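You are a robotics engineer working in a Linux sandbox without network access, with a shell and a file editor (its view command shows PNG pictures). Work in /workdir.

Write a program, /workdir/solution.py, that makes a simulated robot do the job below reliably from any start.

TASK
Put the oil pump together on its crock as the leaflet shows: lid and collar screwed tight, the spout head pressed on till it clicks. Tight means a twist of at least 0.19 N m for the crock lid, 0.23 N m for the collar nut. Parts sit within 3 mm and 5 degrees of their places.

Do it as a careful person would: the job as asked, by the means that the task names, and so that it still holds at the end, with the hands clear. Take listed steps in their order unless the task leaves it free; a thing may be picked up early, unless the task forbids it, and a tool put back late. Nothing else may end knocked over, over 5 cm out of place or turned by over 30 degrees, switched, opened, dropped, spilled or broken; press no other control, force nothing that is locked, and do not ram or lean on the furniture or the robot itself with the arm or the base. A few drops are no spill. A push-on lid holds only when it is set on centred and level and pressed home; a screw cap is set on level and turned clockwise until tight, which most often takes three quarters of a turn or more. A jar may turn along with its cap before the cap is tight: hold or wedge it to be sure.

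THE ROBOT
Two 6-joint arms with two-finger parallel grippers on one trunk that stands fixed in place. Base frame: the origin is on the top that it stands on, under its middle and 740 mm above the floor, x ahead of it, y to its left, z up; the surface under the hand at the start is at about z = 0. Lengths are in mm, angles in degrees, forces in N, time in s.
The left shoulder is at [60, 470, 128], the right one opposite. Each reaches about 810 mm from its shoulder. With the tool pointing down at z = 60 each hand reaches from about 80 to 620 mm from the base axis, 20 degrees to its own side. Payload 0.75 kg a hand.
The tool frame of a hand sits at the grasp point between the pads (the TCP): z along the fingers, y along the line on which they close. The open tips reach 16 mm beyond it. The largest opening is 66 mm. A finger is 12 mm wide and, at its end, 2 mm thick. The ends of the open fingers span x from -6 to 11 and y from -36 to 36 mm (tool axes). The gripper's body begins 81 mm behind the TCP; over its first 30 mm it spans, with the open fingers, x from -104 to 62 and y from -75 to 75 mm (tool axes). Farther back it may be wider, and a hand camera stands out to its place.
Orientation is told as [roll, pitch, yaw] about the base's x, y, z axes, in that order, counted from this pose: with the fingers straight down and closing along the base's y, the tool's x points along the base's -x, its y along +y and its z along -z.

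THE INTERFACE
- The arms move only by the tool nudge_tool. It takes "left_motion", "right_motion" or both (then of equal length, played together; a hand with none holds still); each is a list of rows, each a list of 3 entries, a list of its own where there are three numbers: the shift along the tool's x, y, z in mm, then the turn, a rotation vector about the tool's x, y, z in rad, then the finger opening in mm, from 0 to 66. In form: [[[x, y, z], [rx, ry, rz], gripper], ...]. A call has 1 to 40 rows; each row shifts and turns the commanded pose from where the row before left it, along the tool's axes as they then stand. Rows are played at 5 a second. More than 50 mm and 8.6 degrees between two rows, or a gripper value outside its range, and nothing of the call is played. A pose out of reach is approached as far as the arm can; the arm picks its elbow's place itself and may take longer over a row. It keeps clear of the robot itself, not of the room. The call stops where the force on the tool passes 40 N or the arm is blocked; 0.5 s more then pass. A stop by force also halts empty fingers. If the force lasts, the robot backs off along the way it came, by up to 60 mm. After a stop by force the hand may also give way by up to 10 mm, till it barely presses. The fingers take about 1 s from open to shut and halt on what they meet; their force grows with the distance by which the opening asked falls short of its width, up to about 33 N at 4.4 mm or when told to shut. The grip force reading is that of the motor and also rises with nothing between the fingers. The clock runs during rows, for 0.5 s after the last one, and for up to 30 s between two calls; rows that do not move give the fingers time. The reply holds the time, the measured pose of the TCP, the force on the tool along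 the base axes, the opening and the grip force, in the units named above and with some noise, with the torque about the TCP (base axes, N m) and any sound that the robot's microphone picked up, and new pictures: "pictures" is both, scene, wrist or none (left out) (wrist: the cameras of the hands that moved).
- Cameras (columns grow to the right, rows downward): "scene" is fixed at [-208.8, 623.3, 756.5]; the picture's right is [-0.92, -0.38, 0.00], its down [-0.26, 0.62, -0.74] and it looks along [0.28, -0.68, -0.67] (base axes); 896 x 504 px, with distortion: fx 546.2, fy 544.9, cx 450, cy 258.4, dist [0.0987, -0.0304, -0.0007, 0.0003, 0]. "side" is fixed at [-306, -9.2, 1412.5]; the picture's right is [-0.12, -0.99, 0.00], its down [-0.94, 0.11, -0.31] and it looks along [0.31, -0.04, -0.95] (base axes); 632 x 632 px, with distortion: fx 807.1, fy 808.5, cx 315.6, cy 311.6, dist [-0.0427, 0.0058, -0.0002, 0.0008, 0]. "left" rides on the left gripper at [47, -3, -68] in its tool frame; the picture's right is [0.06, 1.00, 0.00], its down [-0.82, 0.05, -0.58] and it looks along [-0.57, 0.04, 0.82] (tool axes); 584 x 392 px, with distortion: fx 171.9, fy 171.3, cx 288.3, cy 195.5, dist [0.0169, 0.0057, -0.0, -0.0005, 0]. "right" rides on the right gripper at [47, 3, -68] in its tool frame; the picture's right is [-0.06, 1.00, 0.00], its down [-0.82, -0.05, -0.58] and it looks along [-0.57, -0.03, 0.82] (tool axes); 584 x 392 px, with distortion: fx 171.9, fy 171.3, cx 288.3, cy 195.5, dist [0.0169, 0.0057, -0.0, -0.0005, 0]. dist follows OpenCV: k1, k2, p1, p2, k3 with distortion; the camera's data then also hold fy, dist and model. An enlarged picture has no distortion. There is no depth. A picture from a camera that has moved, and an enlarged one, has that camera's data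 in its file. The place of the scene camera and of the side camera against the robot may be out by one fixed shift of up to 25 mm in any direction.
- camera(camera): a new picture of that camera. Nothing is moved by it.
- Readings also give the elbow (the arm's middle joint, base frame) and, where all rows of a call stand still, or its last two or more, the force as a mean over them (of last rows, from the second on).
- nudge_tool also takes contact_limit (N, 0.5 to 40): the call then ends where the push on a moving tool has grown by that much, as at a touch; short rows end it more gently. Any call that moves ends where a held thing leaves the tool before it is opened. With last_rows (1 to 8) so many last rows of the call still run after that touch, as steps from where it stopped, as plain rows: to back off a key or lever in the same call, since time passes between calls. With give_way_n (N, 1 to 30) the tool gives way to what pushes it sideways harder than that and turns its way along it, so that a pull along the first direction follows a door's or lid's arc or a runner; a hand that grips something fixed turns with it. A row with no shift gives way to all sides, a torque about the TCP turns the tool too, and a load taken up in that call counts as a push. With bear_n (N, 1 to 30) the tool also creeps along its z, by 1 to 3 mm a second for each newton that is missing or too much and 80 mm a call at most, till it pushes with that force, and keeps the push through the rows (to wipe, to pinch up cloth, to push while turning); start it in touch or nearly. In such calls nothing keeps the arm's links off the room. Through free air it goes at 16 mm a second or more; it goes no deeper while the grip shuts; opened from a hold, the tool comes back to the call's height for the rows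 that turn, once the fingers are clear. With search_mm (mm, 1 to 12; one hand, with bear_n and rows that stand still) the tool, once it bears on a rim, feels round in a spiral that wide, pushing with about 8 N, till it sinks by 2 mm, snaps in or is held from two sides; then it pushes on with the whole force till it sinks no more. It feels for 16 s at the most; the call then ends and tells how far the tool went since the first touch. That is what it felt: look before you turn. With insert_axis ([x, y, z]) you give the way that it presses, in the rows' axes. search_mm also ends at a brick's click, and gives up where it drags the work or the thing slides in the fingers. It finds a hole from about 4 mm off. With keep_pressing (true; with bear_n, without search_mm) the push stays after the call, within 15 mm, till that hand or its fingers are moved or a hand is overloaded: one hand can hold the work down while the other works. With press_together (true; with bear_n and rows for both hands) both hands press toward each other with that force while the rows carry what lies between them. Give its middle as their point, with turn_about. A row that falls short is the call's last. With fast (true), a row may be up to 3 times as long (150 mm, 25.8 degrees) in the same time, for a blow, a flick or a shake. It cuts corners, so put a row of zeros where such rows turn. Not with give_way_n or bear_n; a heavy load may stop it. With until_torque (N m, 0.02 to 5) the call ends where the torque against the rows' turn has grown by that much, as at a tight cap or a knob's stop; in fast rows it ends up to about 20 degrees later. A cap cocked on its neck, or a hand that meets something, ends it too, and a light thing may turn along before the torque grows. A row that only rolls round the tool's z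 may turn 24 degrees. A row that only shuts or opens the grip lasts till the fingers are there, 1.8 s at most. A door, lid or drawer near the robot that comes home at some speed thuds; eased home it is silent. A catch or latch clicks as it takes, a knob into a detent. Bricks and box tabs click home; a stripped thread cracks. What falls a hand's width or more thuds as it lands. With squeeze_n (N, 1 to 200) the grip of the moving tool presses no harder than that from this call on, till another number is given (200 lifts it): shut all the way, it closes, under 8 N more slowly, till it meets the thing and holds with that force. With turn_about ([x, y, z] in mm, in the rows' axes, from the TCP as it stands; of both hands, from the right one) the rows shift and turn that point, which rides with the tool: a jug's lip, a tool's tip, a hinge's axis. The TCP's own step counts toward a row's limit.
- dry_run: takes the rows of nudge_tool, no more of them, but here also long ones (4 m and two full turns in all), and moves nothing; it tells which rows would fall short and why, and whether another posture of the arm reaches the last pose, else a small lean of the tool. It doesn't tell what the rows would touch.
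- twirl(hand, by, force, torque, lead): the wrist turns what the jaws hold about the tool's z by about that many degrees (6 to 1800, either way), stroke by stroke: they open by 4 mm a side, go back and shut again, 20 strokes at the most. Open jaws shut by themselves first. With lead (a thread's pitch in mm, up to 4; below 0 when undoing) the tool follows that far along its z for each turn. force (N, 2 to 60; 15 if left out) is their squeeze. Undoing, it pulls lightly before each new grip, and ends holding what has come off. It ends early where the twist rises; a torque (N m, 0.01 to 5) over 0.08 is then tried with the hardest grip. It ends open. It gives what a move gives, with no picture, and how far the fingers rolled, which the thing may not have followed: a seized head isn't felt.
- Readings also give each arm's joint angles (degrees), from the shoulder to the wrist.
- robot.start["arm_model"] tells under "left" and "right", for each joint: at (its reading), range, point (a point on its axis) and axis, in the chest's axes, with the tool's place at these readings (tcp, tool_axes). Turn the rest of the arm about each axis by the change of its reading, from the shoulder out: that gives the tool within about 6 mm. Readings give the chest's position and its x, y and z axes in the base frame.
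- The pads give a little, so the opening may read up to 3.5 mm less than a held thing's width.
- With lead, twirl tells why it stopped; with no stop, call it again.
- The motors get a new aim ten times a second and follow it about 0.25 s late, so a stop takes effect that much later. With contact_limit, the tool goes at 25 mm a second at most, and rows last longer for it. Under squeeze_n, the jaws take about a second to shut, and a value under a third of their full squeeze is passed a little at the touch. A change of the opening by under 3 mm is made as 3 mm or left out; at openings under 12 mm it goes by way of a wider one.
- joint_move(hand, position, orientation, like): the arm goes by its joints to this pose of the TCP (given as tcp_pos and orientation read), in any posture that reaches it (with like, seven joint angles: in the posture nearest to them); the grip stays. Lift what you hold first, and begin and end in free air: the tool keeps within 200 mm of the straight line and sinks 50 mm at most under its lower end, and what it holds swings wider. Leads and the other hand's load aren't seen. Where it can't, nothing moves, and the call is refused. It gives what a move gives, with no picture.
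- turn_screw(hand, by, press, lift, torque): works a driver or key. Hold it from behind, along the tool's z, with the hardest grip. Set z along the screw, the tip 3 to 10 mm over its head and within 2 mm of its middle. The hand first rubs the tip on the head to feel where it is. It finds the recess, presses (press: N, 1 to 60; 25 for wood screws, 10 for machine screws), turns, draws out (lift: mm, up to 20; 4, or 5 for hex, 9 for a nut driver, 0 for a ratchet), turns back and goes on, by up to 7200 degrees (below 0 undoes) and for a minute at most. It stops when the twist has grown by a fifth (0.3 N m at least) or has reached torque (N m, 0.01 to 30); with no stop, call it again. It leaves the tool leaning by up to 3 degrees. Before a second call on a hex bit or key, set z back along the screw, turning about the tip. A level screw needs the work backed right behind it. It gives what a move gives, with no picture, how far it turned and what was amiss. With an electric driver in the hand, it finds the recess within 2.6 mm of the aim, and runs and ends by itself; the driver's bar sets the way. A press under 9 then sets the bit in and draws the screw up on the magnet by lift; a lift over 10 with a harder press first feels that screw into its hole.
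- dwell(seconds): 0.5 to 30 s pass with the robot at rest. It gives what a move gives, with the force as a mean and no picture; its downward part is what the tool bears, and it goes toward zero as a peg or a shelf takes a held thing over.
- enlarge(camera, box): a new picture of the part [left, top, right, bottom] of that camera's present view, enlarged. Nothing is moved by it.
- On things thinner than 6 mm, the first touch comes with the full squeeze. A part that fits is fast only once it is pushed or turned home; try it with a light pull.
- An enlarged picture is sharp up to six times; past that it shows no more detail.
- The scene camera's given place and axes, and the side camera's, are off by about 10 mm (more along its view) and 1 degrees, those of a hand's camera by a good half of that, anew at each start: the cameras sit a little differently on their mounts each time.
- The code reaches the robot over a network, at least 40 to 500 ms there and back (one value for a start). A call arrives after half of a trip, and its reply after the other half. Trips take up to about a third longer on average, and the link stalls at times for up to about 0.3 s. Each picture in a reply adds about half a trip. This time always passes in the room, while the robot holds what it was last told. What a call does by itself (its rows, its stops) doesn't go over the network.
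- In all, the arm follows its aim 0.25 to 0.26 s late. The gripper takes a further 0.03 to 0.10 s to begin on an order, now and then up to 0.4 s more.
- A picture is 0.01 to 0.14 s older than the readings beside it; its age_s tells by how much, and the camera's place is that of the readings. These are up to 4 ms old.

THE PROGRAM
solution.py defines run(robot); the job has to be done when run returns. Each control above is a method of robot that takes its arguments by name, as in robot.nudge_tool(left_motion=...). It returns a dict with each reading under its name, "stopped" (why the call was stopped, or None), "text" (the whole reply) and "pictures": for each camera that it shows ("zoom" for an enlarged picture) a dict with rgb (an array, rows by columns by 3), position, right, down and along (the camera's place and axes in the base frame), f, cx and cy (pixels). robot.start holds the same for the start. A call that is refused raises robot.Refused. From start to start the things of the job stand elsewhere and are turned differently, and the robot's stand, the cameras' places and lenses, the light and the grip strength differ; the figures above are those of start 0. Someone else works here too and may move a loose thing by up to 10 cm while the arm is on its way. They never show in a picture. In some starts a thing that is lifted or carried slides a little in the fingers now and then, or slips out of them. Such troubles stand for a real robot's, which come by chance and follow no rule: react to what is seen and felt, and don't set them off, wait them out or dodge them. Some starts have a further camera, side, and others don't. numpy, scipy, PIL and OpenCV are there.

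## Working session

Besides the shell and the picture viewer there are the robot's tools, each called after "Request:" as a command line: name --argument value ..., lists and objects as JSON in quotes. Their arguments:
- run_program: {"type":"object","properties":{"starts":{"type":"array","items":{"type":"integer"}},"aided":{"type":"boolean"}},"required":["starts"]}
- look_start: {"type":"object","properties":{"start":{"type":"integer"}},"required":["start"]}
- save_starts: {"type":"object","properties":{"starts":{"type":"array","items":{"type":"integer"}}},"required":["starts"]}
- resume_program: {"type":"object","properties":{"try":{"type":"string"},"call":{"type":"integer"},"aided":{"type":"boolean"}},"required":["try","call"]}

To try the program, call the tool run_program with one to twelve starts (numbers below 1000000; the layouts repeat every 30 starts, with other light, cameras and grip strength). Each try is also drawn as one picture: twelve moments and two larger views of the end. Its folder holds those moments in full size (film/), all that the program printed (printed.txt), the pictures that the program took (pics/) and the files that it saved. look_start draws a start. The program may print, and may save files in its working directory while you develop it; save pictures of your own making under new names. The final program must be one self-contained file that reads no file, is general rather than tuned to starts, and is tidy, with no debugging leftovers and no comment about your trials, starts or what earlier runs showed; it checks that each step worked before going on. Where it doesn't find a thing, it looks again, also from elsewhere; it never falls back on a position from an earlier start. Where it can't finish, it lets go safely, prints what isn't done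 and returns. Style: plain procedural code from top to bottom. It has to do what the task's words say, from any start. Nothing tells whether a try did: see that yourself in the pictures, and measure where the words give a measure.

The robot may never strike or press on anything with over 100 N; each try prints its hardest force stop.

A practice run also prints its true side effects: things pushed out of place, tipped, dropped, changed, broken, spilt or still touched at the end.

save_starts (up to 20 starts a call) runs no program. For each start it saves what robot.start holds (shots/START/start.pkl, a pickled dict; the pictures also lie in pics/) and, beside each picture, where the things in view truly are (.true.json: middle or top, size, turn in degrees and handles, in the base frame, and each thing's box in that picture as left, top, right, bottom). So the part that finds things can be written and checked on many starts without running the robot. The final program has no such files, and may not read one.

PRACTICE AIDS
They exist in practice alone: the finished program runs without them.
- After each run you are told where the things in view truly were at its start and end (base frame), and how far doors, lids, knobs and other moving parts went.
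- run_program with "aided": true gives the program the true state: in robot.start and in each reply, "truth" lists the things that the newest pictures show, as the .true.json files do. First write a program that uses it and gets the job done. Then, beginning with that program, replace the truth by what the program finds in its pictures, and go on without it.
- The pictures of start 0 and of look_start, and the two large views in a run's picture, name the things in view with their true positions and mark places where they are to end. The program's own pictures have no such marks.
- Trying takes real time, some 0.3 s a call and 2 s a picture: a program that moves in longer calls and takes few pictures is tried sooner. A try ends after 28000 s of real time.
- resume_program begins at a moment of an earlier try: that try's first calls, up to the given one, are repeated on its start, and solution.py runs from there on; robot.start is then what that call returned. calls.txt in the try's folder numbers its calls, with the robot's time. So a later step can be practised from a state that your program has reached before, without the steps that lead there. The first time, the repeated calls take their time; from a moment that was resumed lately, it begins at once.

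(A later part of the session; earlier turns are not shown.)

```bash
cd /workdir; wc -l src/*.py; cat src/a_geo.py src/e_move.py
```

```text
  158 src/a_geo.py
  301 src/b_view.py
  123 src/c_shapes.py
   77 src/d_calib.py
  161 src/d_find.py
  199 src/e_move.py
  124 src/f_look.py
  178 src/g_plan.py
  117 src/h_job.py
  128 src/i_stack.py
  248 src/j_build.py
 1814 total
import re

import cv2
import numpy as np
from scipy.spatial.transform import Rotation

UP = np.array([0.0, 0.0, 1.0])
SIDE = {"left": 1, "right": -1}
OTHER = {"left": "right", "right": "left"}


class Mishap(Exception):
    """A step that did not work."""


# ---------------------------------------------------------------- geometry

def unit(v):
    return np.asarray(v, float) / (np.linalg.norm(v, axis=-1, keepdims=True) + 1e-12)


def angle(a, b):
    return np.degrees(np.arccos(np.clip(unit(a) @ unit(b), -1, 1)))


def heading(degrees):
    return np.array([np.cos(np.radians(degrees)), np.sin(np.radians(degrees)), 0.0])


def bearing(v):
    return np.degrees(np.arctan2(v[1], v[0]))


def wrap(degrees):
    return (degrees + 180) % 360 - 180


def frame(position=(0, 0, 0), rotation=None):
    pose = np.eye(4)
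    pose[:3, 3] = position
    if rotation is not None:
        pose[:3, :3] = rotation
    return pose


def turn(vector):
    """The rotation matrix of a rotation vector in degrees."""
    return cv2.Rodrigues(np.radians(np.asarray(vector, float)))[0]


def turn_of(rotation):
    return np.degrees(Rotation.from_matrix(rotation).as_rotvec())


def turn_onto(a, b):
    """The shortest rotation that takes direction a to direction b."""
    return turn(unit(np.cross(a, b)) * angle(a, b))


def step(six):
    """A pose from a rotation vector and a shift."""
    return frame(six[3:6], turn(six[:3]))


def step_of(pose):
    return np.r_[turn_of(pose[:3, :3]), pose[:3, 3]]


def inverse(pose):
    return frame(-pose[:3, :3].T @ pose[:3, 3], pose[:3, :3].T)


def carry(pose, points):
    return np.asarray(points, float) @ pose[:3, :3].T + pose[:3, 3]


def shifted(pose, shift):
    return frame(shift) @ pose


def pointing(z, x):
    """Axes with the given z, and with x as near to the given one as can be."""
    z = unit(z)
    y = unit(np.cross(z, x))
    return np.c_[np.cross(y, z), y, z]


def tool_down(position, yaw, lean=0.0):
    """A tool pose with the fingers down, turned by yaw; lean tips them toward the camera's side."""
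    return frame(position, turn([0, 0, yaw]) @ turn([0, 180 + lean, 0]))


# ---------------------------------------------------------------- arm kinematics

def make_arm(start, hand):
    """The state of one arm: its geometry, its calibration and what it was last told."""
    model = start["arm_model"][hand]
    points = np.array(model["point"], float)
    upper, fore = points[3] - points[1], points[5] - points[3]
    picture = start["pictures"][hand]
    arm = {"name": hand, "side": SIDE[hand], "grip": 66.0, "load": None, "cast": np.zeros(3, np.float32),
           "shoulder": points[1] + start["chest position"],
           "links": np.linalg.norm([upper, fore, model["tcp"] - points[5]], axis=1),
           "crook": angle(upper, UP) * np.sign(upper[:2] @ fore[:2]) - model["at"][1],
           "limits": np.array(model["range"], float)[[0, 1, 3, 4, 5, 6]],
           "lag": np.zeros(6), "offsets": np.zeros(6), "mount_error": np.zeros(6), "bias": np.zeros(3)}
    arm["lens"] = {"focal": picture["f"], "centre": np.array([picture["cx"], picture["cy"]]), "dist": None,
                   "size": np.array(picture["rgb"].shape[1::-1])}
    note_readings(arm, start)
    camera = camera_pose(picture)
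    arm["mount"] = frame([47.2, -2.85 * SIDE[hand], -68.1], arm["read"][:3, :3].T @ camera[:3, :3])
    arm["bias"] = arm["read"][:3, 3] - (camera @ inverse(arm["mount"]))[:3, 3]
    note_readings(arm, start)
    return arm


def note_readings(arm, reply):
    hand = arm["name"]
    rotation = Rotation.from_euler("xyz", reply[hand + "_orientation"], degrees=True).as_matrix()
    arm["read"] = frame(reply[hand + "_tcp_pos"] - arm["bias"], rotation @ turn([0, 180, 0]))
    arm["joints"] = joints_for(arm, arm["read"], np.array(reply[hand + "_joint angles"])[[0, 1, 3, 4, 5, 6]])
    arm["width"] = reply[hand + "_gripper_width"]
    arm["force"] = np.array(reply[hand + "_force"], float)


def arm_points(arm, joints):
    """The elbow, the wrist and the tool's pose at these joint angles."""
    mirror = -arm["side"]
    upper, fore, hand = arm["links"]
    base = turn([0, 0, mirror * joints[0]])
    forearm = base @ turn([0, joints[1] + joints[2], 0])
    elbow = arm["shoulder"] + upper * (base @ turn([0, joints[1] + arm["crook"], 0]))[:, 2]
    wrist = elbow + fore * forearm[:, 2]
    tool = forearm @ turn([0, 0, mirror * joints[3]]) @ turn([0, joints[4], 0]) @ turn([0, 0, mirror * joints[5]])
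    return elbow, wrist, frame(wrist + hand * tool[:, 2], tool)


def joints_for(arm, pose, near=None):
    """The joint angles for a tool pose, with the wrist bent down unless near says otherwise."""
    mirror = -arm["side"]
    upper, fore, hand = arm["links"]
    wrist = pose[:3, 3] - hand * pose[:3, 2] - arm["shoulder"]
    reach = np.linalg.norm(wrist)
    corner = np.degrees(np.arccos(np.clip([(upper ** 2 + reach ** 2 - fore ** 2) / (2 * upper * reach),
                                           (reach ** 2 - upper ** 2 - fore ** 2) / (2 * upper * fore)], -1, 1)))
    lift = angle(wrist, UP) - corner[0] - arm["crook"]
    bend = corner[1] + arm["crook"]
    rest = (turn([0, 0, bearing(wrist)]) @ turn([0, lift + bend, 0])).T @ pose[:3, :3]
    joints = np.array([mirror * bearing(wrist), lift, bend, mirror * bearing(rest[:, 2]), angle(rest[:, 2], UP),
                       mirror * bearing([-rest[2, 0], rest[2, 1]])])
    if near is not None and abs(wrap(joints[3] - near[3])) > 90:
        joints[3:] = wrap(joints[3] + 180), -joints[4], wrap(joints[5] + 180)
    return joints


def true_tool(arm, joints=None):
    """Where the tool truly is at these readings of the joints."""
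    return arm_points(arm, (arm["joints"] if joints is None else joints) + arm["offsets"])[2]


# ---------------------------------------------------------------- moving the arms

FRICTION = np.array([0.08, 0.45, 0.14, 0.05, 0.06, 0.08])
RELUCTANCE = np.array([0.5, 1.0, 0.5, 0.5, 0.5, 0.1])
TOOL = np.eye(4)


def reading_for(arm, pose):
    """The joint readings at which the tool truly has this pose."""
    return joints_for(arm, pose) - arm["offsets"]


def row(change, grip):
    return [change[:3, 3].tolist(), np.radians(turn_of(change[:3, :3])).tolist(), float(grip)]


def pause(arm, count):
    return [row(TOOL, arm["grip"])] * count


def rows_through(arm, goals, pace=35, swing=8):
    """Rows along straight lines through these true poses, turning the way that the joints allow."""
    rows, joints, here = [], arm["joints"], arm["read"]
    for goal in goals:
        final = reading_for(arm, goal)
        begin, end = here[:3, 3], arm_points(arm, final)[2][:3, 3]
        turns = [arm_points(arm, joints + share * (final - joints))[2][:3, :3] for share in np.linspace(0, 1, 17)]
        sweep = 16 * max(np.linalg.norm(turn_of(a.T @ b)) for a, b in zip(turns, turns[1:]))
        count = int(max(np.linalg.norm(end - begin) / pace, sweep / swing)) + 1
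        for share in np.arange(1, count + 1) / count:
            pose = frame(begin + share * (end - begin), arm_points(arm, joints + share * (final - joints))[2][:3, :3])
            rows.append(row(inverse(here) @ pose, arm["grip"]))
            here = pose
        arm["lag"] = np.clip(arm["lag"] + final - joints, -FRICTION, FRICTION)
        joints = final
    return rows


def load_pose(arm):
    return true_tool(arm) @ arm["load"]["held"]


def unload(world, arm):
    """Notes where the held part has left the hand; gives its name."""
    name = arm["load"]["name"]
    world["things"][name], world["last seen"][name] = load_pose(arm), centre_of(name, load_pose(arm))
    arm["load"] = None
    return name


def play(world, rows, **options):
    """Plays rows for one hand or both, in as many calls as it takes; ends at the first stop."""
    count = max(map(len, rows.values()))
    rows = {hand: own + pause(world["arms"][hand], count - len(own)) for hand, own in rows.items()}
    for first in range(0, count, 40):
        reply = world["robot"].nudge_tool(pictures="none", **options,
                                          **{hand + "_motion": own[first:first + 40] for hand, own in rows.items()})
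        world["clicked"] |= bool(re.search("heard:.*(snap|click)", reply["text"]))
        for arm in world["arms"].values():
            note_readings(arm, reply)
        for arm in world["arms"].values():
            if arm["load"] and arm["width"] < arm["load"]["width"] / 2:
                raise Mishap(f"the {unload(world, arm)} slipped out of the fingers")
        if reply["stopped"]:
            break
    return reply


def move(world, arm, *goals, pace=35):
    """Takes the tool through these poses; it comes to rest some millimetres off the last."""
    reply = play(world, {arm["name"]: rows_through(arm, goals, pace) + pause(arm, 1)})
    if reply["stopped"] or np.linalg.norm(miss(arm, goals[-1], TOOL)[3:]) > 30:
        raise Mishap(f"the {arm['name']} hand did not get where it was sent ({reply['stopped']})")


def jog(world, arm, change):
    """Turns the joints by a little; each joint's aim is first taken through its band of friction."""
    change = change / max(1, np.abs(change).sum() / 6, np.abs(change[:3]).sum() / 2.5)
    lag = np.where(np.abs(change) > 0.04, np.sign(change) * FRICTION, 0.7 * arm["lag"])
    aim, before = change + lag - arm["lag"], arm["joints"]
    reply = play(world, {arm["name"]: [row(inverse(arm["read"]) @ arm_points(arm, before + aim)[2], arm["grip"])]
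                         + pause(arm, 1)})
    moved = arm["joints"] - before
    arm["lag"] = np.where(np.abs(moved) > 0.15, np.sign(moved) * FRICTION, np.clip(lag + change - moved, -FRICTION, FRICTION))
    return reply


def miss(arm, goal, held, joints=None):
    """How far a frame that rides with the tool is from its goal: a turn and a shift, in the goal's axes."""
    return step_of(inverse(goal) @ true_tool(arm, joints) @ held)


def correction(arm, goal, held, along):
    """The small change of the joints that best takes a frame on the tool to its goal."""
    error, slack = miss(arm, goal, held), np.array([0.5, 0.5, 1.0, 0.15, 0.15, along / 2])
    slopes = np.array([miss(arm, goal, held, arm["joints"] + 0.01 * axis) - error for axis in np.eye(6)]).T * 100
    scaled = np.vstack([slopes / slack[:, None], np.diag(RELUCTANCE)])
    return -np.linalg.lstsq(scaled, np.r_[error / slack, np.zeros(6)], rcond=None)[0]


def settle(world, arm, goal, held, across, along):
    """Creeps up on a goal until it is met within about so many mm across and along the goal's z."""
    for count in range(-int(np.linalg.norm(miss(arm, goal, held)) / 5), 12):
        error = miss(arm, goal, held)
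        if max(np.hypot(*error[3:5]) / across, abs(error[5]) / along, np.abs(error[:3]).max() / 1.5) < 1 + max(count, 0) / 10:
            return
        if jog(world, arm, correction(arm, goal, held, along))["stopped"] or arm["force"][2] > 18:
            jog(world, arm, -correction(arm, goal, held, along))
            break
    if np.linalg.norm(miss(arm, goal, held)[3:]) > 2 + 2 * along:
        raise Mishap(f"the {arm['name']} hand does not come to rest where it should")


def glide(world, arm, begin, end, held, stride):
    """Creeps along the line between two poses; where something is in the way, it eases off and gives False."""
    way = end[:3, 3] - begin[:3, 3]
    count = max(1, int(np.ceil(np.linalg.norm(way) / stride)))
    for left in np.arange(count)[::-1] / count:
        goal = shifted(end, -left * way)
        stopped = jog(world, arm, correction(arm, goal, held, 0.8))["stopped"]
        error = (goal - true_tool(arm) @ held)[:3, 3]
        behind, aside = error @ unit(way), np.linalg.norm(np.cross(error, unit(way)))
        if stopped or (way[2] < 0 and (max(arm["force"][2], 4) + 1.5 * behind > 16 or aside > 4.5)):
            jog(world, arm, -correction(arm, goal, held, 0.8))
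            return False
    return True


def rise(world, arm, height):
    """Lifts the tool straight up, with next to no drift."""
    glide(world, arm, true_tool(arm), shifted(true_tool(arm), height * UP), TOOL, 6)


def lift_off(world, arm, height):
    """Lifts the tool in long strides, which also take up what is left of a push."""
    goal = shifted(true_tool(arm), height * UP)
    for _ in range(3):
        if true_tool(arm)[2, 3] < goal[2, 3] - height / 2:
            play(world, {arm["name"]: rows_through(arm, [goal], 10) + pause(arm, 1)})


def set_grip(world, arm, opening, squeeze=200):
    arm["grip"] = opening
    play(world, {arm["name"]: pause(arm, 3)}, squeeze_n=squeeze)


def ceiling(arm, tool):
    """The greatest height at which the arm reaches a tool pose that is moved straight up or down."""
    wrist = tool[:3, 3] - arm["links"][2] * tool[:3, 2] - arm["shoulder"]
    return tool[2, 3] - wrist[2] + np.sqrt(max((arm["links"][:2].sum() - 10) ** 2 - wrist[:2] @ wrist[:2], 0))


def tallest(world):
    return max(around(name, pose)[:, 2].max() for name, pose in world["things"].items() if "drums" in SHAPES[name])


def raised(arm, tool, height):
    """A tool pose lifted to a height, or as near as the arm reaches; it leans less if the wrist needs that."""
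    options = []
    for share in (0, 0.3, 0.6, 1):
        pose = frame(tool[:3, 3], turn(share * turn_of(turn_onto(tool[:3, 2], -UP))) @ tool[:3, :3])
        pose = shifted(pose, max(min(height, ceiling(arm, pose)) - pose[2, 3], 0) * UP)
        options.append((max(strain(arm, pose), 6) + share, pose))
    return min(options, key=lambda option: option[0])[1] if height > tool[2, 3] + 20 else options[0][1]


def travel(world, arm, goal):
    """Takes the hand and its load up, across above everything, and down to a pose."""
    ends = true_tool(arm), goal
    points = around(arm["load"]["name"], arm["load"]["held"]) if arm["load"] else FINGER
    hanging = max(-(points @ pose[2, :3]).min() for pose in ends)
    for extra in range(0, 200, 30):
        corners = [raised(arm, pose, max(210, tallest(world) + hanging + 32) + extra) for pose in ends]
        line = np.linspace(corners[0][:3, 3], corners[1][:3, 3], 30) - hanging * UP
        gaps = {name: off_thing(line, name, pose).min() for name, pose in world["things"].items()}
        if gaps["leaflet"] > (60 if arm["load"] else 45) and min(gaps.values()) > 20:
            break
    move(world, arm, *corners, goal, pace=25 if arm["load"] else 35)


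def mirrored(arm, position, angles):
    """A pose that is given for the left hand, for either hand."""
    side = arm["side"]
    rotation = Rotation.from_euler("xyz", np.multiply(angles, [side, 1, side]), degrees=True).as_matrix()
    return frame(np.multiply(position, [1, side, 1]), rotation @ turn([0, 180, 0]))


def park(world, arm):
    """Takes a hand out of the other's way."""
    rest = mirrored(arm, (220, 320, 270), (0, 0, -45))
    if np.linalg.norm(miss(arm, rest, TOOL)[3:]) > 30:
        travel(world, arm, rest)


def outward(arm, point):
    """The yaw of the tool at this place when the wrist is not rolled."""
    return bearing(point - arm["shoulder"])
```

```bash
cd /workdir; cat src/f_look.py src/g_plan.py
```

```text
# ---------------------------------------------------------------- looking

SURVEY = [((260, 180, 300), (0, 0, -45)), ((190, 260, 290), (0, 0, 0)), ((250, 370, 300), (0, 0, -60)),
          ((170, 330, 270), (0, 0, -90)), ((120, 220, 260), (0, 0, -150)), ((40, 230, 300), (0, 0, -100)),
          ((60, 190, 310), (0, 0, -20)), ((160, 220, 250), (25, 0, -45)), ((170, 170, 250), (0, -20, 0)),
          ((170, 200, 250), (0, 0, -90)), ((170, 200, 250), (0, 20, -60))]
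WIDE = (120, 0, 464, 230)


def look(world, arm, box):
    reply = world["robot"].enlarge(camera=arm["name"], box=[int(round(edge)) for edge in box])
    return make_view(reply["pictures"]["zoom"], arm)


def look_at(world, arm, points):
    """An enlarged picture from a hand's camera that holds these points of the room."""
    lens = arm["lens"]
    pixels = project(lens, carry(inverse(true_tool(arm) @ camera_on_tool(arm)), points))
    low, high = np.clip([pixels.min(0), pixels.max(0)], 0, lens["size"])
    size = lens["size"] * np.clip(((high - low) / lens["size"]).max(), 1 / 6, 1)
    corner = np.clip((low + high - size) / 2, 0, lens["size"] - size)
    return look(world, arm, np.r_[corner, corner + size])


def survey(world):
    """Takes both hands over their sides of the table; returns the pictures."""
    arms, views = world["arms"].values(), []
    for arm in arms:
        arm["grip"] = 66
    play(world, {arm["name"]: rows_through(arm, [mirrored(arm, (260, 200, 290), (0, 0, 0))]) for arm in arms})
    for position, angles in SURVEY:
        play(world, {arm["name"]: rows_through(arm, [mirrored(arm, position, angles)]) + pause(arm, 2) for arm in arms})
        views += [look(world, arm, WIDE) for arm in arms]
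    return views


def go_over(world, arm, point, height, roll=0, short=0):
    """Takes the open hand over a point, as near to that height as it reaches and short of it by so much."""
    park(world, world["arms"][OTHER[arm["name"]]])
    out = heading(outward(arm, point))
    if np.hypot(*(point - world["things"]["crock"][:3, 3])[:2]) < 140:
        height = max(height, tallest(world) + 55)
    distance = np.clip((point - arm["shoulder"]) @ out - short, 190, 525)
    tool = tool_down(arm["shoulder"] * [1, 1, 0] + distance * out + height * UP, bearing(out) + roll)
    arm["grip"] = 66
    travel(world, arm, shifted(tool, min(ceiling(arm, tool) - height, 0) * UP))


def look_around(world, arm, point):
    """Wide pictures of a place on the table from three sides."""
    views = []
    for roll, short in ((0, 90), (70, 50), (-70, 50)):
        go_over(world, arm, point, 290, roll, short)
        views.append(look(world, arm, WIDE))
    return views


def close_fits(world, view, name, pose):
    """Scores and poses for a thing that a close view may show at about this pose, or fallen, or turned over."""
    fits, starts = [], [(0.1 * (name == "collar" and is_lying(pose)), pose)]
    if name == "spring":
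        fits.append(fit_coil(world, view, pose))
        eye, centre = eye_pose(view)[:3, 3], centre_of(name, fits[0][1])
        starts = [(0, frame(centre + (eye - centre) * 14 / (eye - centre)[2] - 25.5 * UP) if is_lying(pose) else pose)]
    elif name in ("barrel", "rod") and is_lying(pose):
        starts += [(0.1, pose @ other) for other in (frame(8 * UP), frame(-8 * UP), end_for_end(name))]
    elif name in ("collar", "spout"):
        starts.append((0.1 + starts[0][0], pose @ end_for_end(name)))
    for doubt, start in starts:
        slide, _ = refit([view], [(name, start)], frame(start[:3, 3]), [0.01] * 3 + [5, 5, 0.05], [8, 6, 4, 2])
        for guess, reaches in ((slide @ start, [2, 1, 0.7]), (start, [8, 6, 4, 3, 2, 1, 0.7])):
            score, fitted = fit_resting(world, [view], name, guess, reaches)
            fits.append((score - doubt, fitted))
    return fits


def confirm(world, arm, name, pose):
    """Looks closely at where a thing is thought to be; notes its pose if it is there."""
    for _ in range(2):
        centre, reach = centre_of(name, pose), 50 if name == "spring" else 0
        ring = [centre + reach * heading(degrees) for degrees in ALL_ROUND]
        fits = close_fits(world, look_at(world, arm, np.vstack([around(name, pose, 15), ring])), name, pose)
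        score, pose = max(fits, key=lambda fit: fit[0] - misplaced(world, name, fit[1]))
        if score < 0.3 or np.linalg.norm(centre_of(name, pose) - centre) < 10:
            break
    if score > SEEN_LOOSE[name]:
        world["things"][name] = pose
    else:
        world["things"].pop(name, None)
    return name in world["things"]


def arm_for(world, name, point):
    """The arm that works on a thing at this place."""
    usual = world["arms"]["right" if name in ON_GREEN else "left"]
    return usual if point[1] * usual["side"] > -130 else world["arms"][OTHER[usual["name"]]]


def guesses(world, name, near):
    """Poses that a thing may have, from ever wider searches."""
    if name in world["things"]:
        yield world["things"][name]
    yield from search(world, look_around(world, arm_for(world, name, near), near), name, near, 180, {})[:3]
    for arm in world["arms"].values():
        park(world, arm)
    views = survey(world)
    for hand in sorted(SIDE, key=lambda hand: -SIDE[hand] * near[1]):
        yield from search(world, views_of(views, hand), name, np.array([200, 260 * SIDE[hand], 0]), 320, {})[:3]


def find(world, name):
    """Finds a loose thing; gives the arm whose hand is now over it."""
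    near = world["last seen"][name]
    if near[2] > 90:
        world["things"].pop(name, None)
    for pose in guesses(world, name, near):
        arm = arm_for(world, name, pose[:3, 3])
        go_over(world, arm, centre_of(name, pose), 210)
        if confirm(world, arm, name, pose):
            world["last seen"][name] = centre_of(name, world["things"][name])
            return arm
    raise Mishap(f"the {name} is nowhere to be seen")


# ---------------------------------------------------------------- planning

# How a part may be pinched: at which height of its axis, how far beyond the TCP, its width there and a price.
# Where the width is the part's length, it is taken by its ends.
PINCHES = {"lid": [(28.5, 8, 54, 0), (28.5, 11, 54, 3)],
           "collar": [(13, 8, 50.4, 0), (14, 11, 50.4, 3)],
           "barrel": [(116, 5, 40, 0), (94, 6, 31.2, 2), (82, 6, 31.2, 4), (94, 12, 31.2, 6), (65, 12, 31.2, 14),
                      (35, 12, 31.2, 25)],
           "ball": [(9, 10, 18, 0), (9, 13, 18, 3)],
           "spring": [(44, 8, 23, 0), (44, 11, 23, 1), (46, 13, 23, 4), (30, 12, 23, 12), (26, 12, 51, 10)],
           "rod": [(82, 8, 12, 0), (82, 13, 12, 3), (60, 13, 12, 12)],
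           "spout": [(24.5, 4, 44, 0), (24.5, 11, 44, 4), (7, 11, 35.4, 10)]}
BODY = np.array([(x, y, -81) for x in range(-44, 39, 20) for y in range(-75, 76, 25)]
                + [(x, y, z) for x in np.linspace(-104, 62, 8) for y in (-27, 27) for z in (-88, -169)]
                + [(62, y, -62) for y in (-21, 21)]
                + [50 * heading(degrees) + z * UP for degrees in range(0, 360, 45) for z in (-130, -220)])
HOPELESS = 200


def finger_points(opening):
    """Points on the edges of both fingers, in the tool's frame."""
    edges = np.vstack([FINGER[:4] + share * (FINGER[4:] - FINGER[:4]) for share in (0, 0.1, 0.2, 0.35, 0.5, 0.75, 1)])
    one = np.vstack([edges, (edges[::2] + edges[1::2]) / 2]) + [0, opening / 2, 0]
    return np.vstack([one, one * [1, -1, 1]])


def crowding(things, tools, points, wanted):
    """For each tool pose, a price for these points of the hand having less than the wanted room."""
    points = np.einsum("nij,kj->nki", tools[:, :3, :3], points) + tools[:, None, :3, 3]
    gaps = [points[..., 2], off_robot(points, 12)] + [off_thing(points, name, pose) for name, pose in things.items()]
    lacking = np.maximum(1 - np.min(gaps, 2) / wanted, 0)
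    return (10 * lacking ** 2 + 60 * lacking ** 8 + HOPELESS * (lacking > 1)).sum(0)


def strain(arm, tool):
    """A price for the arm's posture at this pose of the tool."""
    joints = reading_for(arm, tool)
    spare = arm["links"][:2].sum() - np.linalg.norm(tool[:3, 3] - arm["links"][2] * tool[:3, 2] - arm["shoulder"])
    leeway = np.min([joints - arm["limits"][:, 0], arm["limits"][:, 1] - joints], 0)
    if spare < 4 or leeway.min() < 6 or ceiling(arm, tool) < 180:
        return HOPELESS
    excess = np.maximum([(joints[2] - 145) / 5, (40 - joints[4]) / 10, (16 - leeway[4]) / 5, (25 - spare) / 10], 0)
    return (joints[3] / 60) ** 2 + (joints[5] / 150) ** 2 + excess @ excess


def can_reach(world, arm, tool):
    """Asks the robot whether it would come down to this pose, with a little to spare beside its own base."""
    tool = shifted(tool, -4 * heading(outward(arm, tool[:3, 3])))
    rows = rows_through(dict(arm), [shifted(tool, (210 - tool[2, 3]) * UP), backed(tool, 55), tool], 150, 30)
    return arm["name"] + " hand would fall short" not in world["robot"].dry_run(**{arm["name"] + "_motion": rows})


def backed(tool, distance):
    return tool @ frame(-distance * UP)


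def beside(name, pose, held):
    """A pose of a held part from which the hand's camera sees past it to where it would be in this pose."""
    camera_side = unit((carry(pose @ inverse(held), [62, 0, -68]) - pose[:3, 3]) * [1, 1, 0])
    return shifted(pose, 8 * UP - (SHAPES[name]["bounds"][0] + 12) * camera_side)


def blindness(arm, name, held):
    """A price for the hand's camera not having the opening in view, or a finger or the flange hiding the part's foot."""
    camera = inverse(held) @ camera_on_tool(arm)
    pixel = project(arm["lens"], carry(inverse(beside(name, TOOL, held) @ camera), -30 * UP))
    if not 10 < pixel[1] < arm["lens"]["size"][1] - 10 or abs(held[1, 2]) > 0.7:
        return HOPELESS
    return 25 * (name == "barrel" and np.hypot(*camera[:2, 3]) < 30)


def others_than(world, name):
    return {other: pose for other, pose in world["things"].items() if other != name}


def plan_entry(world, arm, name, held):
    """How to hold a part just over the opening that it goes into; gives a price and the part's pose."""
    yaws = [SPOUT_YAW] if name == "spout" else ALL_ROUND
    poses = np.array([frame(mouth_for(world, name) + HOVER * UP, turn([0, 0, yaw])) for yaw in yaws])
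    prices = crowding(others_than(world, name), shifted(poses, -15 * UP) @ inverse(held), BODY, 20)
    prices += [sum(strain(arm, at @ inverse(held)) for at in (pose, beside(name, pose, held))) for pose in poses]
    return prices.min() + blindness(arm, name, held), poses[prices.argmin()]


def free_spot(world, arm):
    """The roomiest place near the middle of the board on an arm's side."""
    name = BOARD_OF[arm["name"]]
    board = world["things"][name]
    spots = carry(board, [(x, y, BOARD_TOP) for x in range(-60, 61, 15) for y in range(-40, 41, 10)])
    room = [off_others(world, spots + 5 * UP, None)]
    room += [np.linalg.norm(spots - carry(board, [x, y, 0]), axis=1) + 30 for x, y, _, _ in SHAPES[name]["holders"]]
    return spots[np.min(room, 0).argmax()]


def rest_options(world, arm, name, grasp, route):
    """The poses in which a held part may be set down on the board, "upright" or "lying", and a price for each."""
    held, others = grasp["held"], others_than(world, name)
    attitude = np.eye(3) if route == "upright" else pointing(held[:3, 2] * held[2, 2] - UP, held[:3, 2]).T @ held[:3, :3]
    poses = np.array([frame(rotation=turn([0, 0, yaw]) @ attitude) @ inverse(middle_of(name)) for yaw in ALL_ROUND])
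    height = -around(name, poses[0])[:, 2].min()
    poses = shifted(poses, free_spot(world, arm) + height * UP)
    tools = poses @ inverse(held)
    prices = crowding(others, shifted(poses, 8 * UP), around(name, TOOL), 8) + crowding(others, tools, BODY, 20)
    prices += crowding(others, tools, finger_points(grasp["opening"]), 3) + [strain(arm, tool) for tool in tools]
    return poses, prices + (route == "lying") * max(height - SHAPES[name]["bounds"][0], 0)


def grasp_options(world, arm, name):
    """The ways to grasp a part, each with a price for how it suits the part, the arm and the room around it."""
    things, options = world["things"], []
    pose = things[name]
    ends = [TOOL, end_for_end(name)] if name == "spring" and is_lying(pose) else [TOOL]
    for height, depth, width, price in PINCHES[name]:
        endwise = width == SHAPES[name]["bounds"][1]
        leans = [90] if endwise else range(-156, 157, 12) if is_lying(pose) else range(-48, 73, 12)
        ways = [(end, spin, lean) for end in ends for spin in ALL_ROUND for lean in leans
                if (pose @ end @ tool_down(UP, spin, lean))[2, 2] < -0.3]
        if not ways:
            continue
        leans = np.array([lean for _, _, lean in ways])
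        offset = step([0, 0, 90 * endwise, 0, 0, 0]) @ frame([-1 if name in TWIST else -3, 0, -depth])
        grasps = [tool_down(height * UP, spin, lean) @ offset for _, spin, lean in ways]
        tools = np.array([pose @ end @ grasp for (end, _, _), grasp in zip(ways, grasps)])
        tilts = np.degrees(np.arccos(np.clip(-tools[:, 2, 2], -1, 1)))
        prices = price + (tilts / 30) ** 2 + (leans / np.where(leans > 0, 30, 20)) ** 2 + 10 * tools[:, 2, 1] ** 2
        prices += (4 if name in TWIST else 2) * (leans != 0)
        prices += crowding(things, tools, BODY, 20) + crowding(things, backed(tools, 55), BODY, 20)
        prices += crowding(things, tools, finger_points(width + 2), 3)
        openings = np.minimum([width + 24, width + 12], 66)
        rooms = np.array([extra + sum(crowding(things, backed(tools, back), finger_points(opening), 6) for back in (0, 25))
                          for opening, extra in zip(openings, (0, 2))])
        prices += rooms.min(0)
        for k in np.nonzero(prices < HOPELESS)[0]:
            price = prices[k] + strain(arm, tools[k]) + strain(arm, backed(tools[k], 55))
            price += sum(doubt for tool, doubt in world["tried"] if np.linalg.norm(step_of(inverse(tool) @ tools[k])) < 25)
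            options.append({"price": price, "tool": tools[k], "held": inverse(grasps[k]), "end": ways[k][0],
                            "height": height, "width": width, "opening": openings[rooms[:, k].argmin()]})
    return sorted((option for option in options if option["price"] < HOPELESS), key=lambda option: option["price"])


def plan_route(world, arm, name, grasp, detours):
    """Where a part can go from a grasp, and at what price: "straight" to its place, or first onto the board."""
    prices = {"straight": plan_entry(world, arm, name, grasp["held"])[0]}
    for route, extra in (("upright", 15), ("lying", 30 + 20 * detours)):
        if min(prices.values()) > extra and (route == "upright" or is_lying(world["things"][name])):
            prices[route] = extra + rest_options(world, arm, name, grasp, route)[1].min()
    return min((price, route) for route, price in prices.items())


def plan_grasp(world, arm, name, detours):
    """The best grasp that the arm can reach; its price is hopeless if there is none."""
    options = grasp_options(world, arm, name)
    for first in range(0, min(len(options), 400), 80):
        batch = options[first:first + 80]
        for option in batch:
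            price, option["route"] = plan_route(world, arm, name, option, detours)
            option["price"] += price
        for option in sorted(batch, key=lambda option: option["price"])[:50]:
            if option["price"] < HOPELESS and can_reach(world, arm, option["tool"]):
                return option
    return {"price": HOPELESS}


def plan_rest(world, arm, name, route):
    """The pose in which to set the held part down, so that it is easily taken up again."""
    choices = []
    for pose, price in list(zip(*rest_options(world, arm, name, arm["load"], route)))[::3 if route == "lying" else 1]:
        if route == "lying" and price < HOPELESS:
            then = dict(world, things=world["things"] | {name: pose})
            price += min([option["price"] + plan_route(then, arm, name, option, 9)[0]
                          for option in grasp_options(then, arm, name)[:20]] + [100])
        choices.append((price, pose))
    price, pose = min(choices, key=lambda choice: choice[0])
    if price > HOPELESS:
        raise Mishap(f"there is no room to set the {name} down")
    return pose
```

```bash
cd /workdir; cat src/h_job.py src/i_stack.py
```

```text
# ---------------------------------------------------------------- handling the parts

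def check_grip(arm, name, width):
    if not width - 5 < arm["width"] < width + 1:
        raise Mishap(f"the fingers did not close on the {name}")


def check_place(world, arm, name):
    """Takes a last look at a part before it is grasped; gives its pose.

    Seen at a slant, a lying spring shows its ends poorly, so only its shift sideways is taken from this look."""
    things = world["things"]
    before = things[name]
    if not confirm(world, arm, name, before):
        raise Mishap(f"the {name} is no longer where it was")
    shift, axis = centre_of(name, things[name]) - centre_of(name, before), before[:3, 2]
    if name == "spring" and is_lying(before) and np.linalg.norm(shift) < 15 and angle(axis, things[name][:3, 2]) < 20:
        things[name] = shifted(before, (shift - axis * (shift @ axis)) * [1, 1, 0])
    if np.linalg.norm(step_of(inverse(before @ middle_of(name)) @ things[name] @ middle_of(name))) > 12:
        raise Mishap(f"the {name} has moved")
    return things[name]


def take(world, arm, name, plan):
    """Grasps a part as planned and lifts it a little."""
    things, arm["grip"] = world["things"], plan["opening"]
    world["tried"].append((plan["tool"], 4))
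    travel(world, arm, backed(plan["tool"], 55))
    pose = check_place(world, arm, name) @ plan["end"]
    tool = pose @ inverse(plan["held"])
    settle(world, arm, backed(tool, 40), TOOL, 3, 6)
    if not (glide(world, arm, backed(tool, 40), backed(tool, 8), TOOL, 6) and glide(world, arm, backed(tool, 8), tool, TOOL, 3)):
        world["tried"].append((plan["tool"], 20))
        world["stack seen by"] = None
        raise Mishap(f"something is in the way of the fingers at the {name}")
    for higher in (0, 2, 4):
        settle(world, arm, backed(tool, higher), TOOL, 1.0, 1.0)
        set_grip(world, arm, 0, SQUEEZE[name])
        if arm["width"] < plan["width"] + 1:
            break
        set_grip(world, arm, plan["opening"])
    check_grip(arm, name, plan["width"])
    held = inverse(true_tool(arm)) @ pose
    held[1, 3] -= carry(held, plan["height"] * UP)[1]
    arm["load"] = dict(plan, name=name, held=held, grasped=held, home=pose)
    del things[name]
    rise(world, arm, 24)


def let_go(world, arm):
    """Opens the fingers and takes them up off the part."""
    opening = arm["load"]["opening"]
    unload(world, arm)
    set_grip(world, arm, opening)
    rise(world, arm, 30)


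def see_load(arm, view):
    """Finds how the held part sits in the fingers, in which it may have slid or swung.

    The spring's coil shows its distance poorly, so its axis is taken to pass where it was pinched."""
    load, tool = arm["load"], true_tool(arm, view["joints"])
    shape, held, about, deviations = load["name"], load["held"], TOOL, [1, 4, 2, 2, 0.5, 2]
    if shape == "ball":
        shape, deviations = "held ball", [0.01] * 3 + [2, 0.1, 2]
    elif shape == "spring":
        held, deviations = load["grasped"], [1, 4, 0.01, 0.01, 0.5, 2]
        about = frame(carry(held, load["height"] * UP), pointing(held[:3, 2], np.cross([0, 1, 0.01], held[:3, 2])))
    fits = []
    for swing, slide in [(0, 0)] + [(swing, slide) for swing in (-20, -10, 0, 10, 20) for slide in (0, 7) if swing or slide]:
        pose = tool @ frame(8 * UP) @ step([0, swing, 0, 0, 0, slide - 8]) @ held
        change, support = refit([view], [(shape, pose)], tool @ about, deviations, [6, 4, 3, 2, 1, 0.5])
        fits.append((support - 0.05 * bool(fits), change @ pose))
        if fits[0][0] > 0.6:
            break
    load["held"] = inverse(tool) @ max(fits, key=lambda fit: fit[0])[1]


def put_down(world, arm, pose):
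    """Sets the held part down in this pose and takes the hand away."""
    load = arm["load"]
    travel(world, arm, shifted(pose, 40 * UP) @ inverse(load["held"]))
    see_load(arm, look_at(world, arm, around(load["name"], load_pose(arm), 10)))
    settle(world, arm, shifted(pose, 30 * UP), load["held"], 2, 4)
    if glide(world, arm, shifted(pose, 30 * UP), shifted(pose, 6 * UP), load["held"], 6):
        glide(world, arm, shifted(pose, 6 * UP), shifted(pose, -4 * UP), load["held"], 2)
    let_go(world, arm)


def choose_grasp(world, name, detours):
    """Finds a part; gives the arm and the grasp for it. The other arm steps in if it has a much easier grasp."""
    arm = find(world, name)
    plan, other = plan_grasp(world, arm, name, detours), world["arms"][OTHER[arm["name"]]]
    if plan["price"] > 35:
        park(world, arm)
        if plan_grasp(world, other, name, detours)["price"] < plan["price"] - 15:
            see_stack(world, other)
            go_over(world, other, centre_of(name, world["things"][name]), 210)
            if not confirm(world, other, name, world["things"][name]):
                raise Mishap(f"the {other['name']} hand does not see the {name}")
            arm, plan = other, plan_grasp(world, other, name, detours)
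    if plan["price"] >= HOPELESS:
        raise Mishap(f"there is no room to grasp the {name}")
    return arm, plan


def fetch(world, name):
    """Gets a part into a hand in a way that suits its place, by way of the board if need be; gives the arm."""
    for detours in range(4):
        arm, plan = choose_grasp(world, name, detours)
        take(world, arm, name, plan)
        if plan["route"] == "straight":
            return arm
        put_down(world, arm, plan_rest(world, arm, name, plan["route"]))
    raise Mishap(f"the {name} can't be held as its place needs")


# ---------------------------------------------------------------- watching the stack of parts on the crock

def mouth_for(world, name):
    """The middle of the top of what a part goes into or over."""
    return top_of(STEPS[name][1], world["things"][STEPS[name][1]])


def on_axis(world, height):
    """The point of the crock's axis at this height above its foot."""
    return world["things"]["crock"][:3, 3] + height * UP


def seat_of(world, name):
    return frame(on_axis(world, STEPS[name][0]), turn([0, 0, SPOUT_YAW]))


def showing(world, but=None):
    """The things of the stack that can be seen, with their poses."""
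    return [(name, world["things"][name]) for name in world["stack"] if name not in (*INSIDE, but)]


def move_stack(world, change):
    for name in world["stack"]:
        world["things"][name] = change @ world["things"][name]


def fit_stack(world, view, reaches, hiders=(), toppings=((),)):
    """Moves the stack to where a view shows it, with the best suited of these further parts; tells whether it does."""
    fits = [refit([view], [*showing(world), *topping], world["things"]["crock"], [0.01] * 3 + [reaches[0]] * 2 + [2],
                  reaches, hiders) for topping in toppings]
    change, support = max(fits, key=lambda fit: fit[1])
    if support > 0.48:
        move_stack(world, change)
        world["last seen"]["crock"] = on_axis(world, 0)
    return support > 0.48


def see_stack(world, arm, newcomer=None):
    """Finds the stack with an empty hand; gives the picture. A newcomer is a part that may be on top of it."""
    things, before = world["things"], world["last seen"]["crock"]
    for guess in guesses(world, "lid" if "lid" in world["stack"] else "crock", before):
        move_stack(world, frame((guess[:3, 3] - on_axis(world, 0)) * [1, 1, 0]))
        toppings = [[(newcomer, shifted(seat_of(world, newcomer), over * UP))] for over in (0, 8) if newcomer]
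        go_over(world, arm, on_axis(world, 0), 215, short=20)
        view = look_at(world, arm, np.vstack([around(*thing, 12) for thing in sum(toppings, showing(world))]))
        if fit_stack(world, view, [12, 10, 8, 6, 4, 2, 1], (), [(), *toppings]):
            world["stack seen by"] = arm["name"]
            return view
        move_stack(world, frame(before - things["crock"][:3, 3]))
    raise Mishap("the crock is nowhere to be seen")


def light_on_rings(view, pose, height, radii):
    """The brightness all round some circles about a thing's axis."""
    rings = [[radius * heading(degrees) + height * UP for degrees in ALL_ROUND] for radius in radii]
    return mean_over([view], "log", carry(pose, rings)).mean(-1)


def sign_in_barrel(world, arm, name):
    """Looks straight down the barrel; tells how clearly a part shows there, with 1 as the mark.

    The ball is light within a dark rim, where the empty seat is dark; the spring's top turn glints."""
    barrel = world["things"]["barrel"]
    over = top_of("barrel", barrel) + 65 * UP
    tool = tool_down(over, outward(arm, over) + 90 * arm["side"]) @ frame(arm["mount"][:3, 3] * [-1, -1, 0])
    travel(world, arm, tool)
    settle(world, arm, tool, TOOL, 2, 6)
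    view = look_at(world, arm, around("barrel", barrel, 6))
    change, _ = refit([view], [("barrel", barrel)], barrel, [0.01] * 3 + [3, 3, 1], [4, 3, 2, 1], showing(world, "barrel"))
    flange = light_on_rings(view, change @ barrel, 120, np.arange(15.5, 18.5, 0.5))
    if np.ptp(np.percentile(flange[flange > 2.7], [4, 96])) > 0.3:
        raise Mishap("something sticks out of the barrel")
    if name == "ball":
        light = light_on_rings(view, change @ barrel, 12, np.arange(1, 13, 0.5))
        return (np.median(light[:7]) - np.percentile(light[12:], 10)) / 0.4
    light = light_on_rings(view, change @ barrel, 74, np.arange(7, 14, 0.25))
    return np.percentile((light[5:-5] - np.maximum(light[:-10], light[10:])).max(0), 75) / 0.3


def turned_to_tube(view, pose):
    """The pose of an upright spout head, turned to where the view shows its red tube."""
    ways = np.array([heading(degrees) for degrees in range(0, 360, 2)])
    spokes = pose[:3, 3] + 26 * UP + ways[:, None] * np.arange(34, 68, 3)[:, None]
    return frame(pose[:3, 3], turn([0, 0, bearing(mean_over([view], "red", spokes).mean(1) ** 4 @ ways)]))


def is_on_stack(world, arm, name):
    """Looks whether a part is on the stack, at its seat or above it; if so, notes its pose.

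    The white barrel shows few edges, so its flange must also stand out from the dark lid."""
    things, stack = world["things"], world["stack"]
    if name in stack:
        stack.remove(name)
    view = see_stack(world, arm, None if name in INSIDE else name)
    pose = seat_of(world, name)
    if name in INSIDE:
        there = sign_in_barrel(world, arm, name) > 1
    else:
        pose = turned_to_tube(view, pose) if name == "spout" else pose
        poses = [shifted(pose, height * UP) for height in (0, 4, 8, max(things[name][2, 3] - pose[2, 3], 12))]
        fits = [(*refit([view], [(name, pose)], pose, [2, 2, 4, 1, 1, 4], reaches, showing(world)), pose)
                for pose in poses for reaches in ([4, 3, 2, 1, 0.5], [1.5, 1, 0.5])]
        change, support, pose = max(fits, key=lambda fit: fit[1] + 0.05 * (fit[2] is poses[0]))
        pose, there = change @ pose, support > SEEN_STACKED[name]
        if name == "barrel":
            flange, lid = light_on_rings(view, pose, 120, [16, 18]), light_on_rings(view, things["lid"], 18, [40, 45])
            there = there and np.median(flange) > np.median(lid) + 0.3
        if there:
            fit_stack(world, view, [2, 1], [(name, pose)])
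    if there:
        things[name] = pose
        stack.append(name)
    return there


def off_seat(world, name):
    """How far a part of the stack is from its seat: a turn and a shift."""
    seat, pose = seat_of(world, name), world["things"][name]
    return np.r_[turn_of(turn_onto(UP, pose[:3, 2]))[:2], wrap(bearing(pose[:3, 0]) - SPOUT_YAW) * (name == "spout"),
                 (pose - seat)[:3, 3]]


def is_home(world, name):
    error = off_seat(world, name)
    height = 1.5 if name == "spout" and not world["clicked"] else 7 if name == "rod" else 3.5
    return np.abs(error[:3]).max() < 4 and abs(error[5]) < height
```

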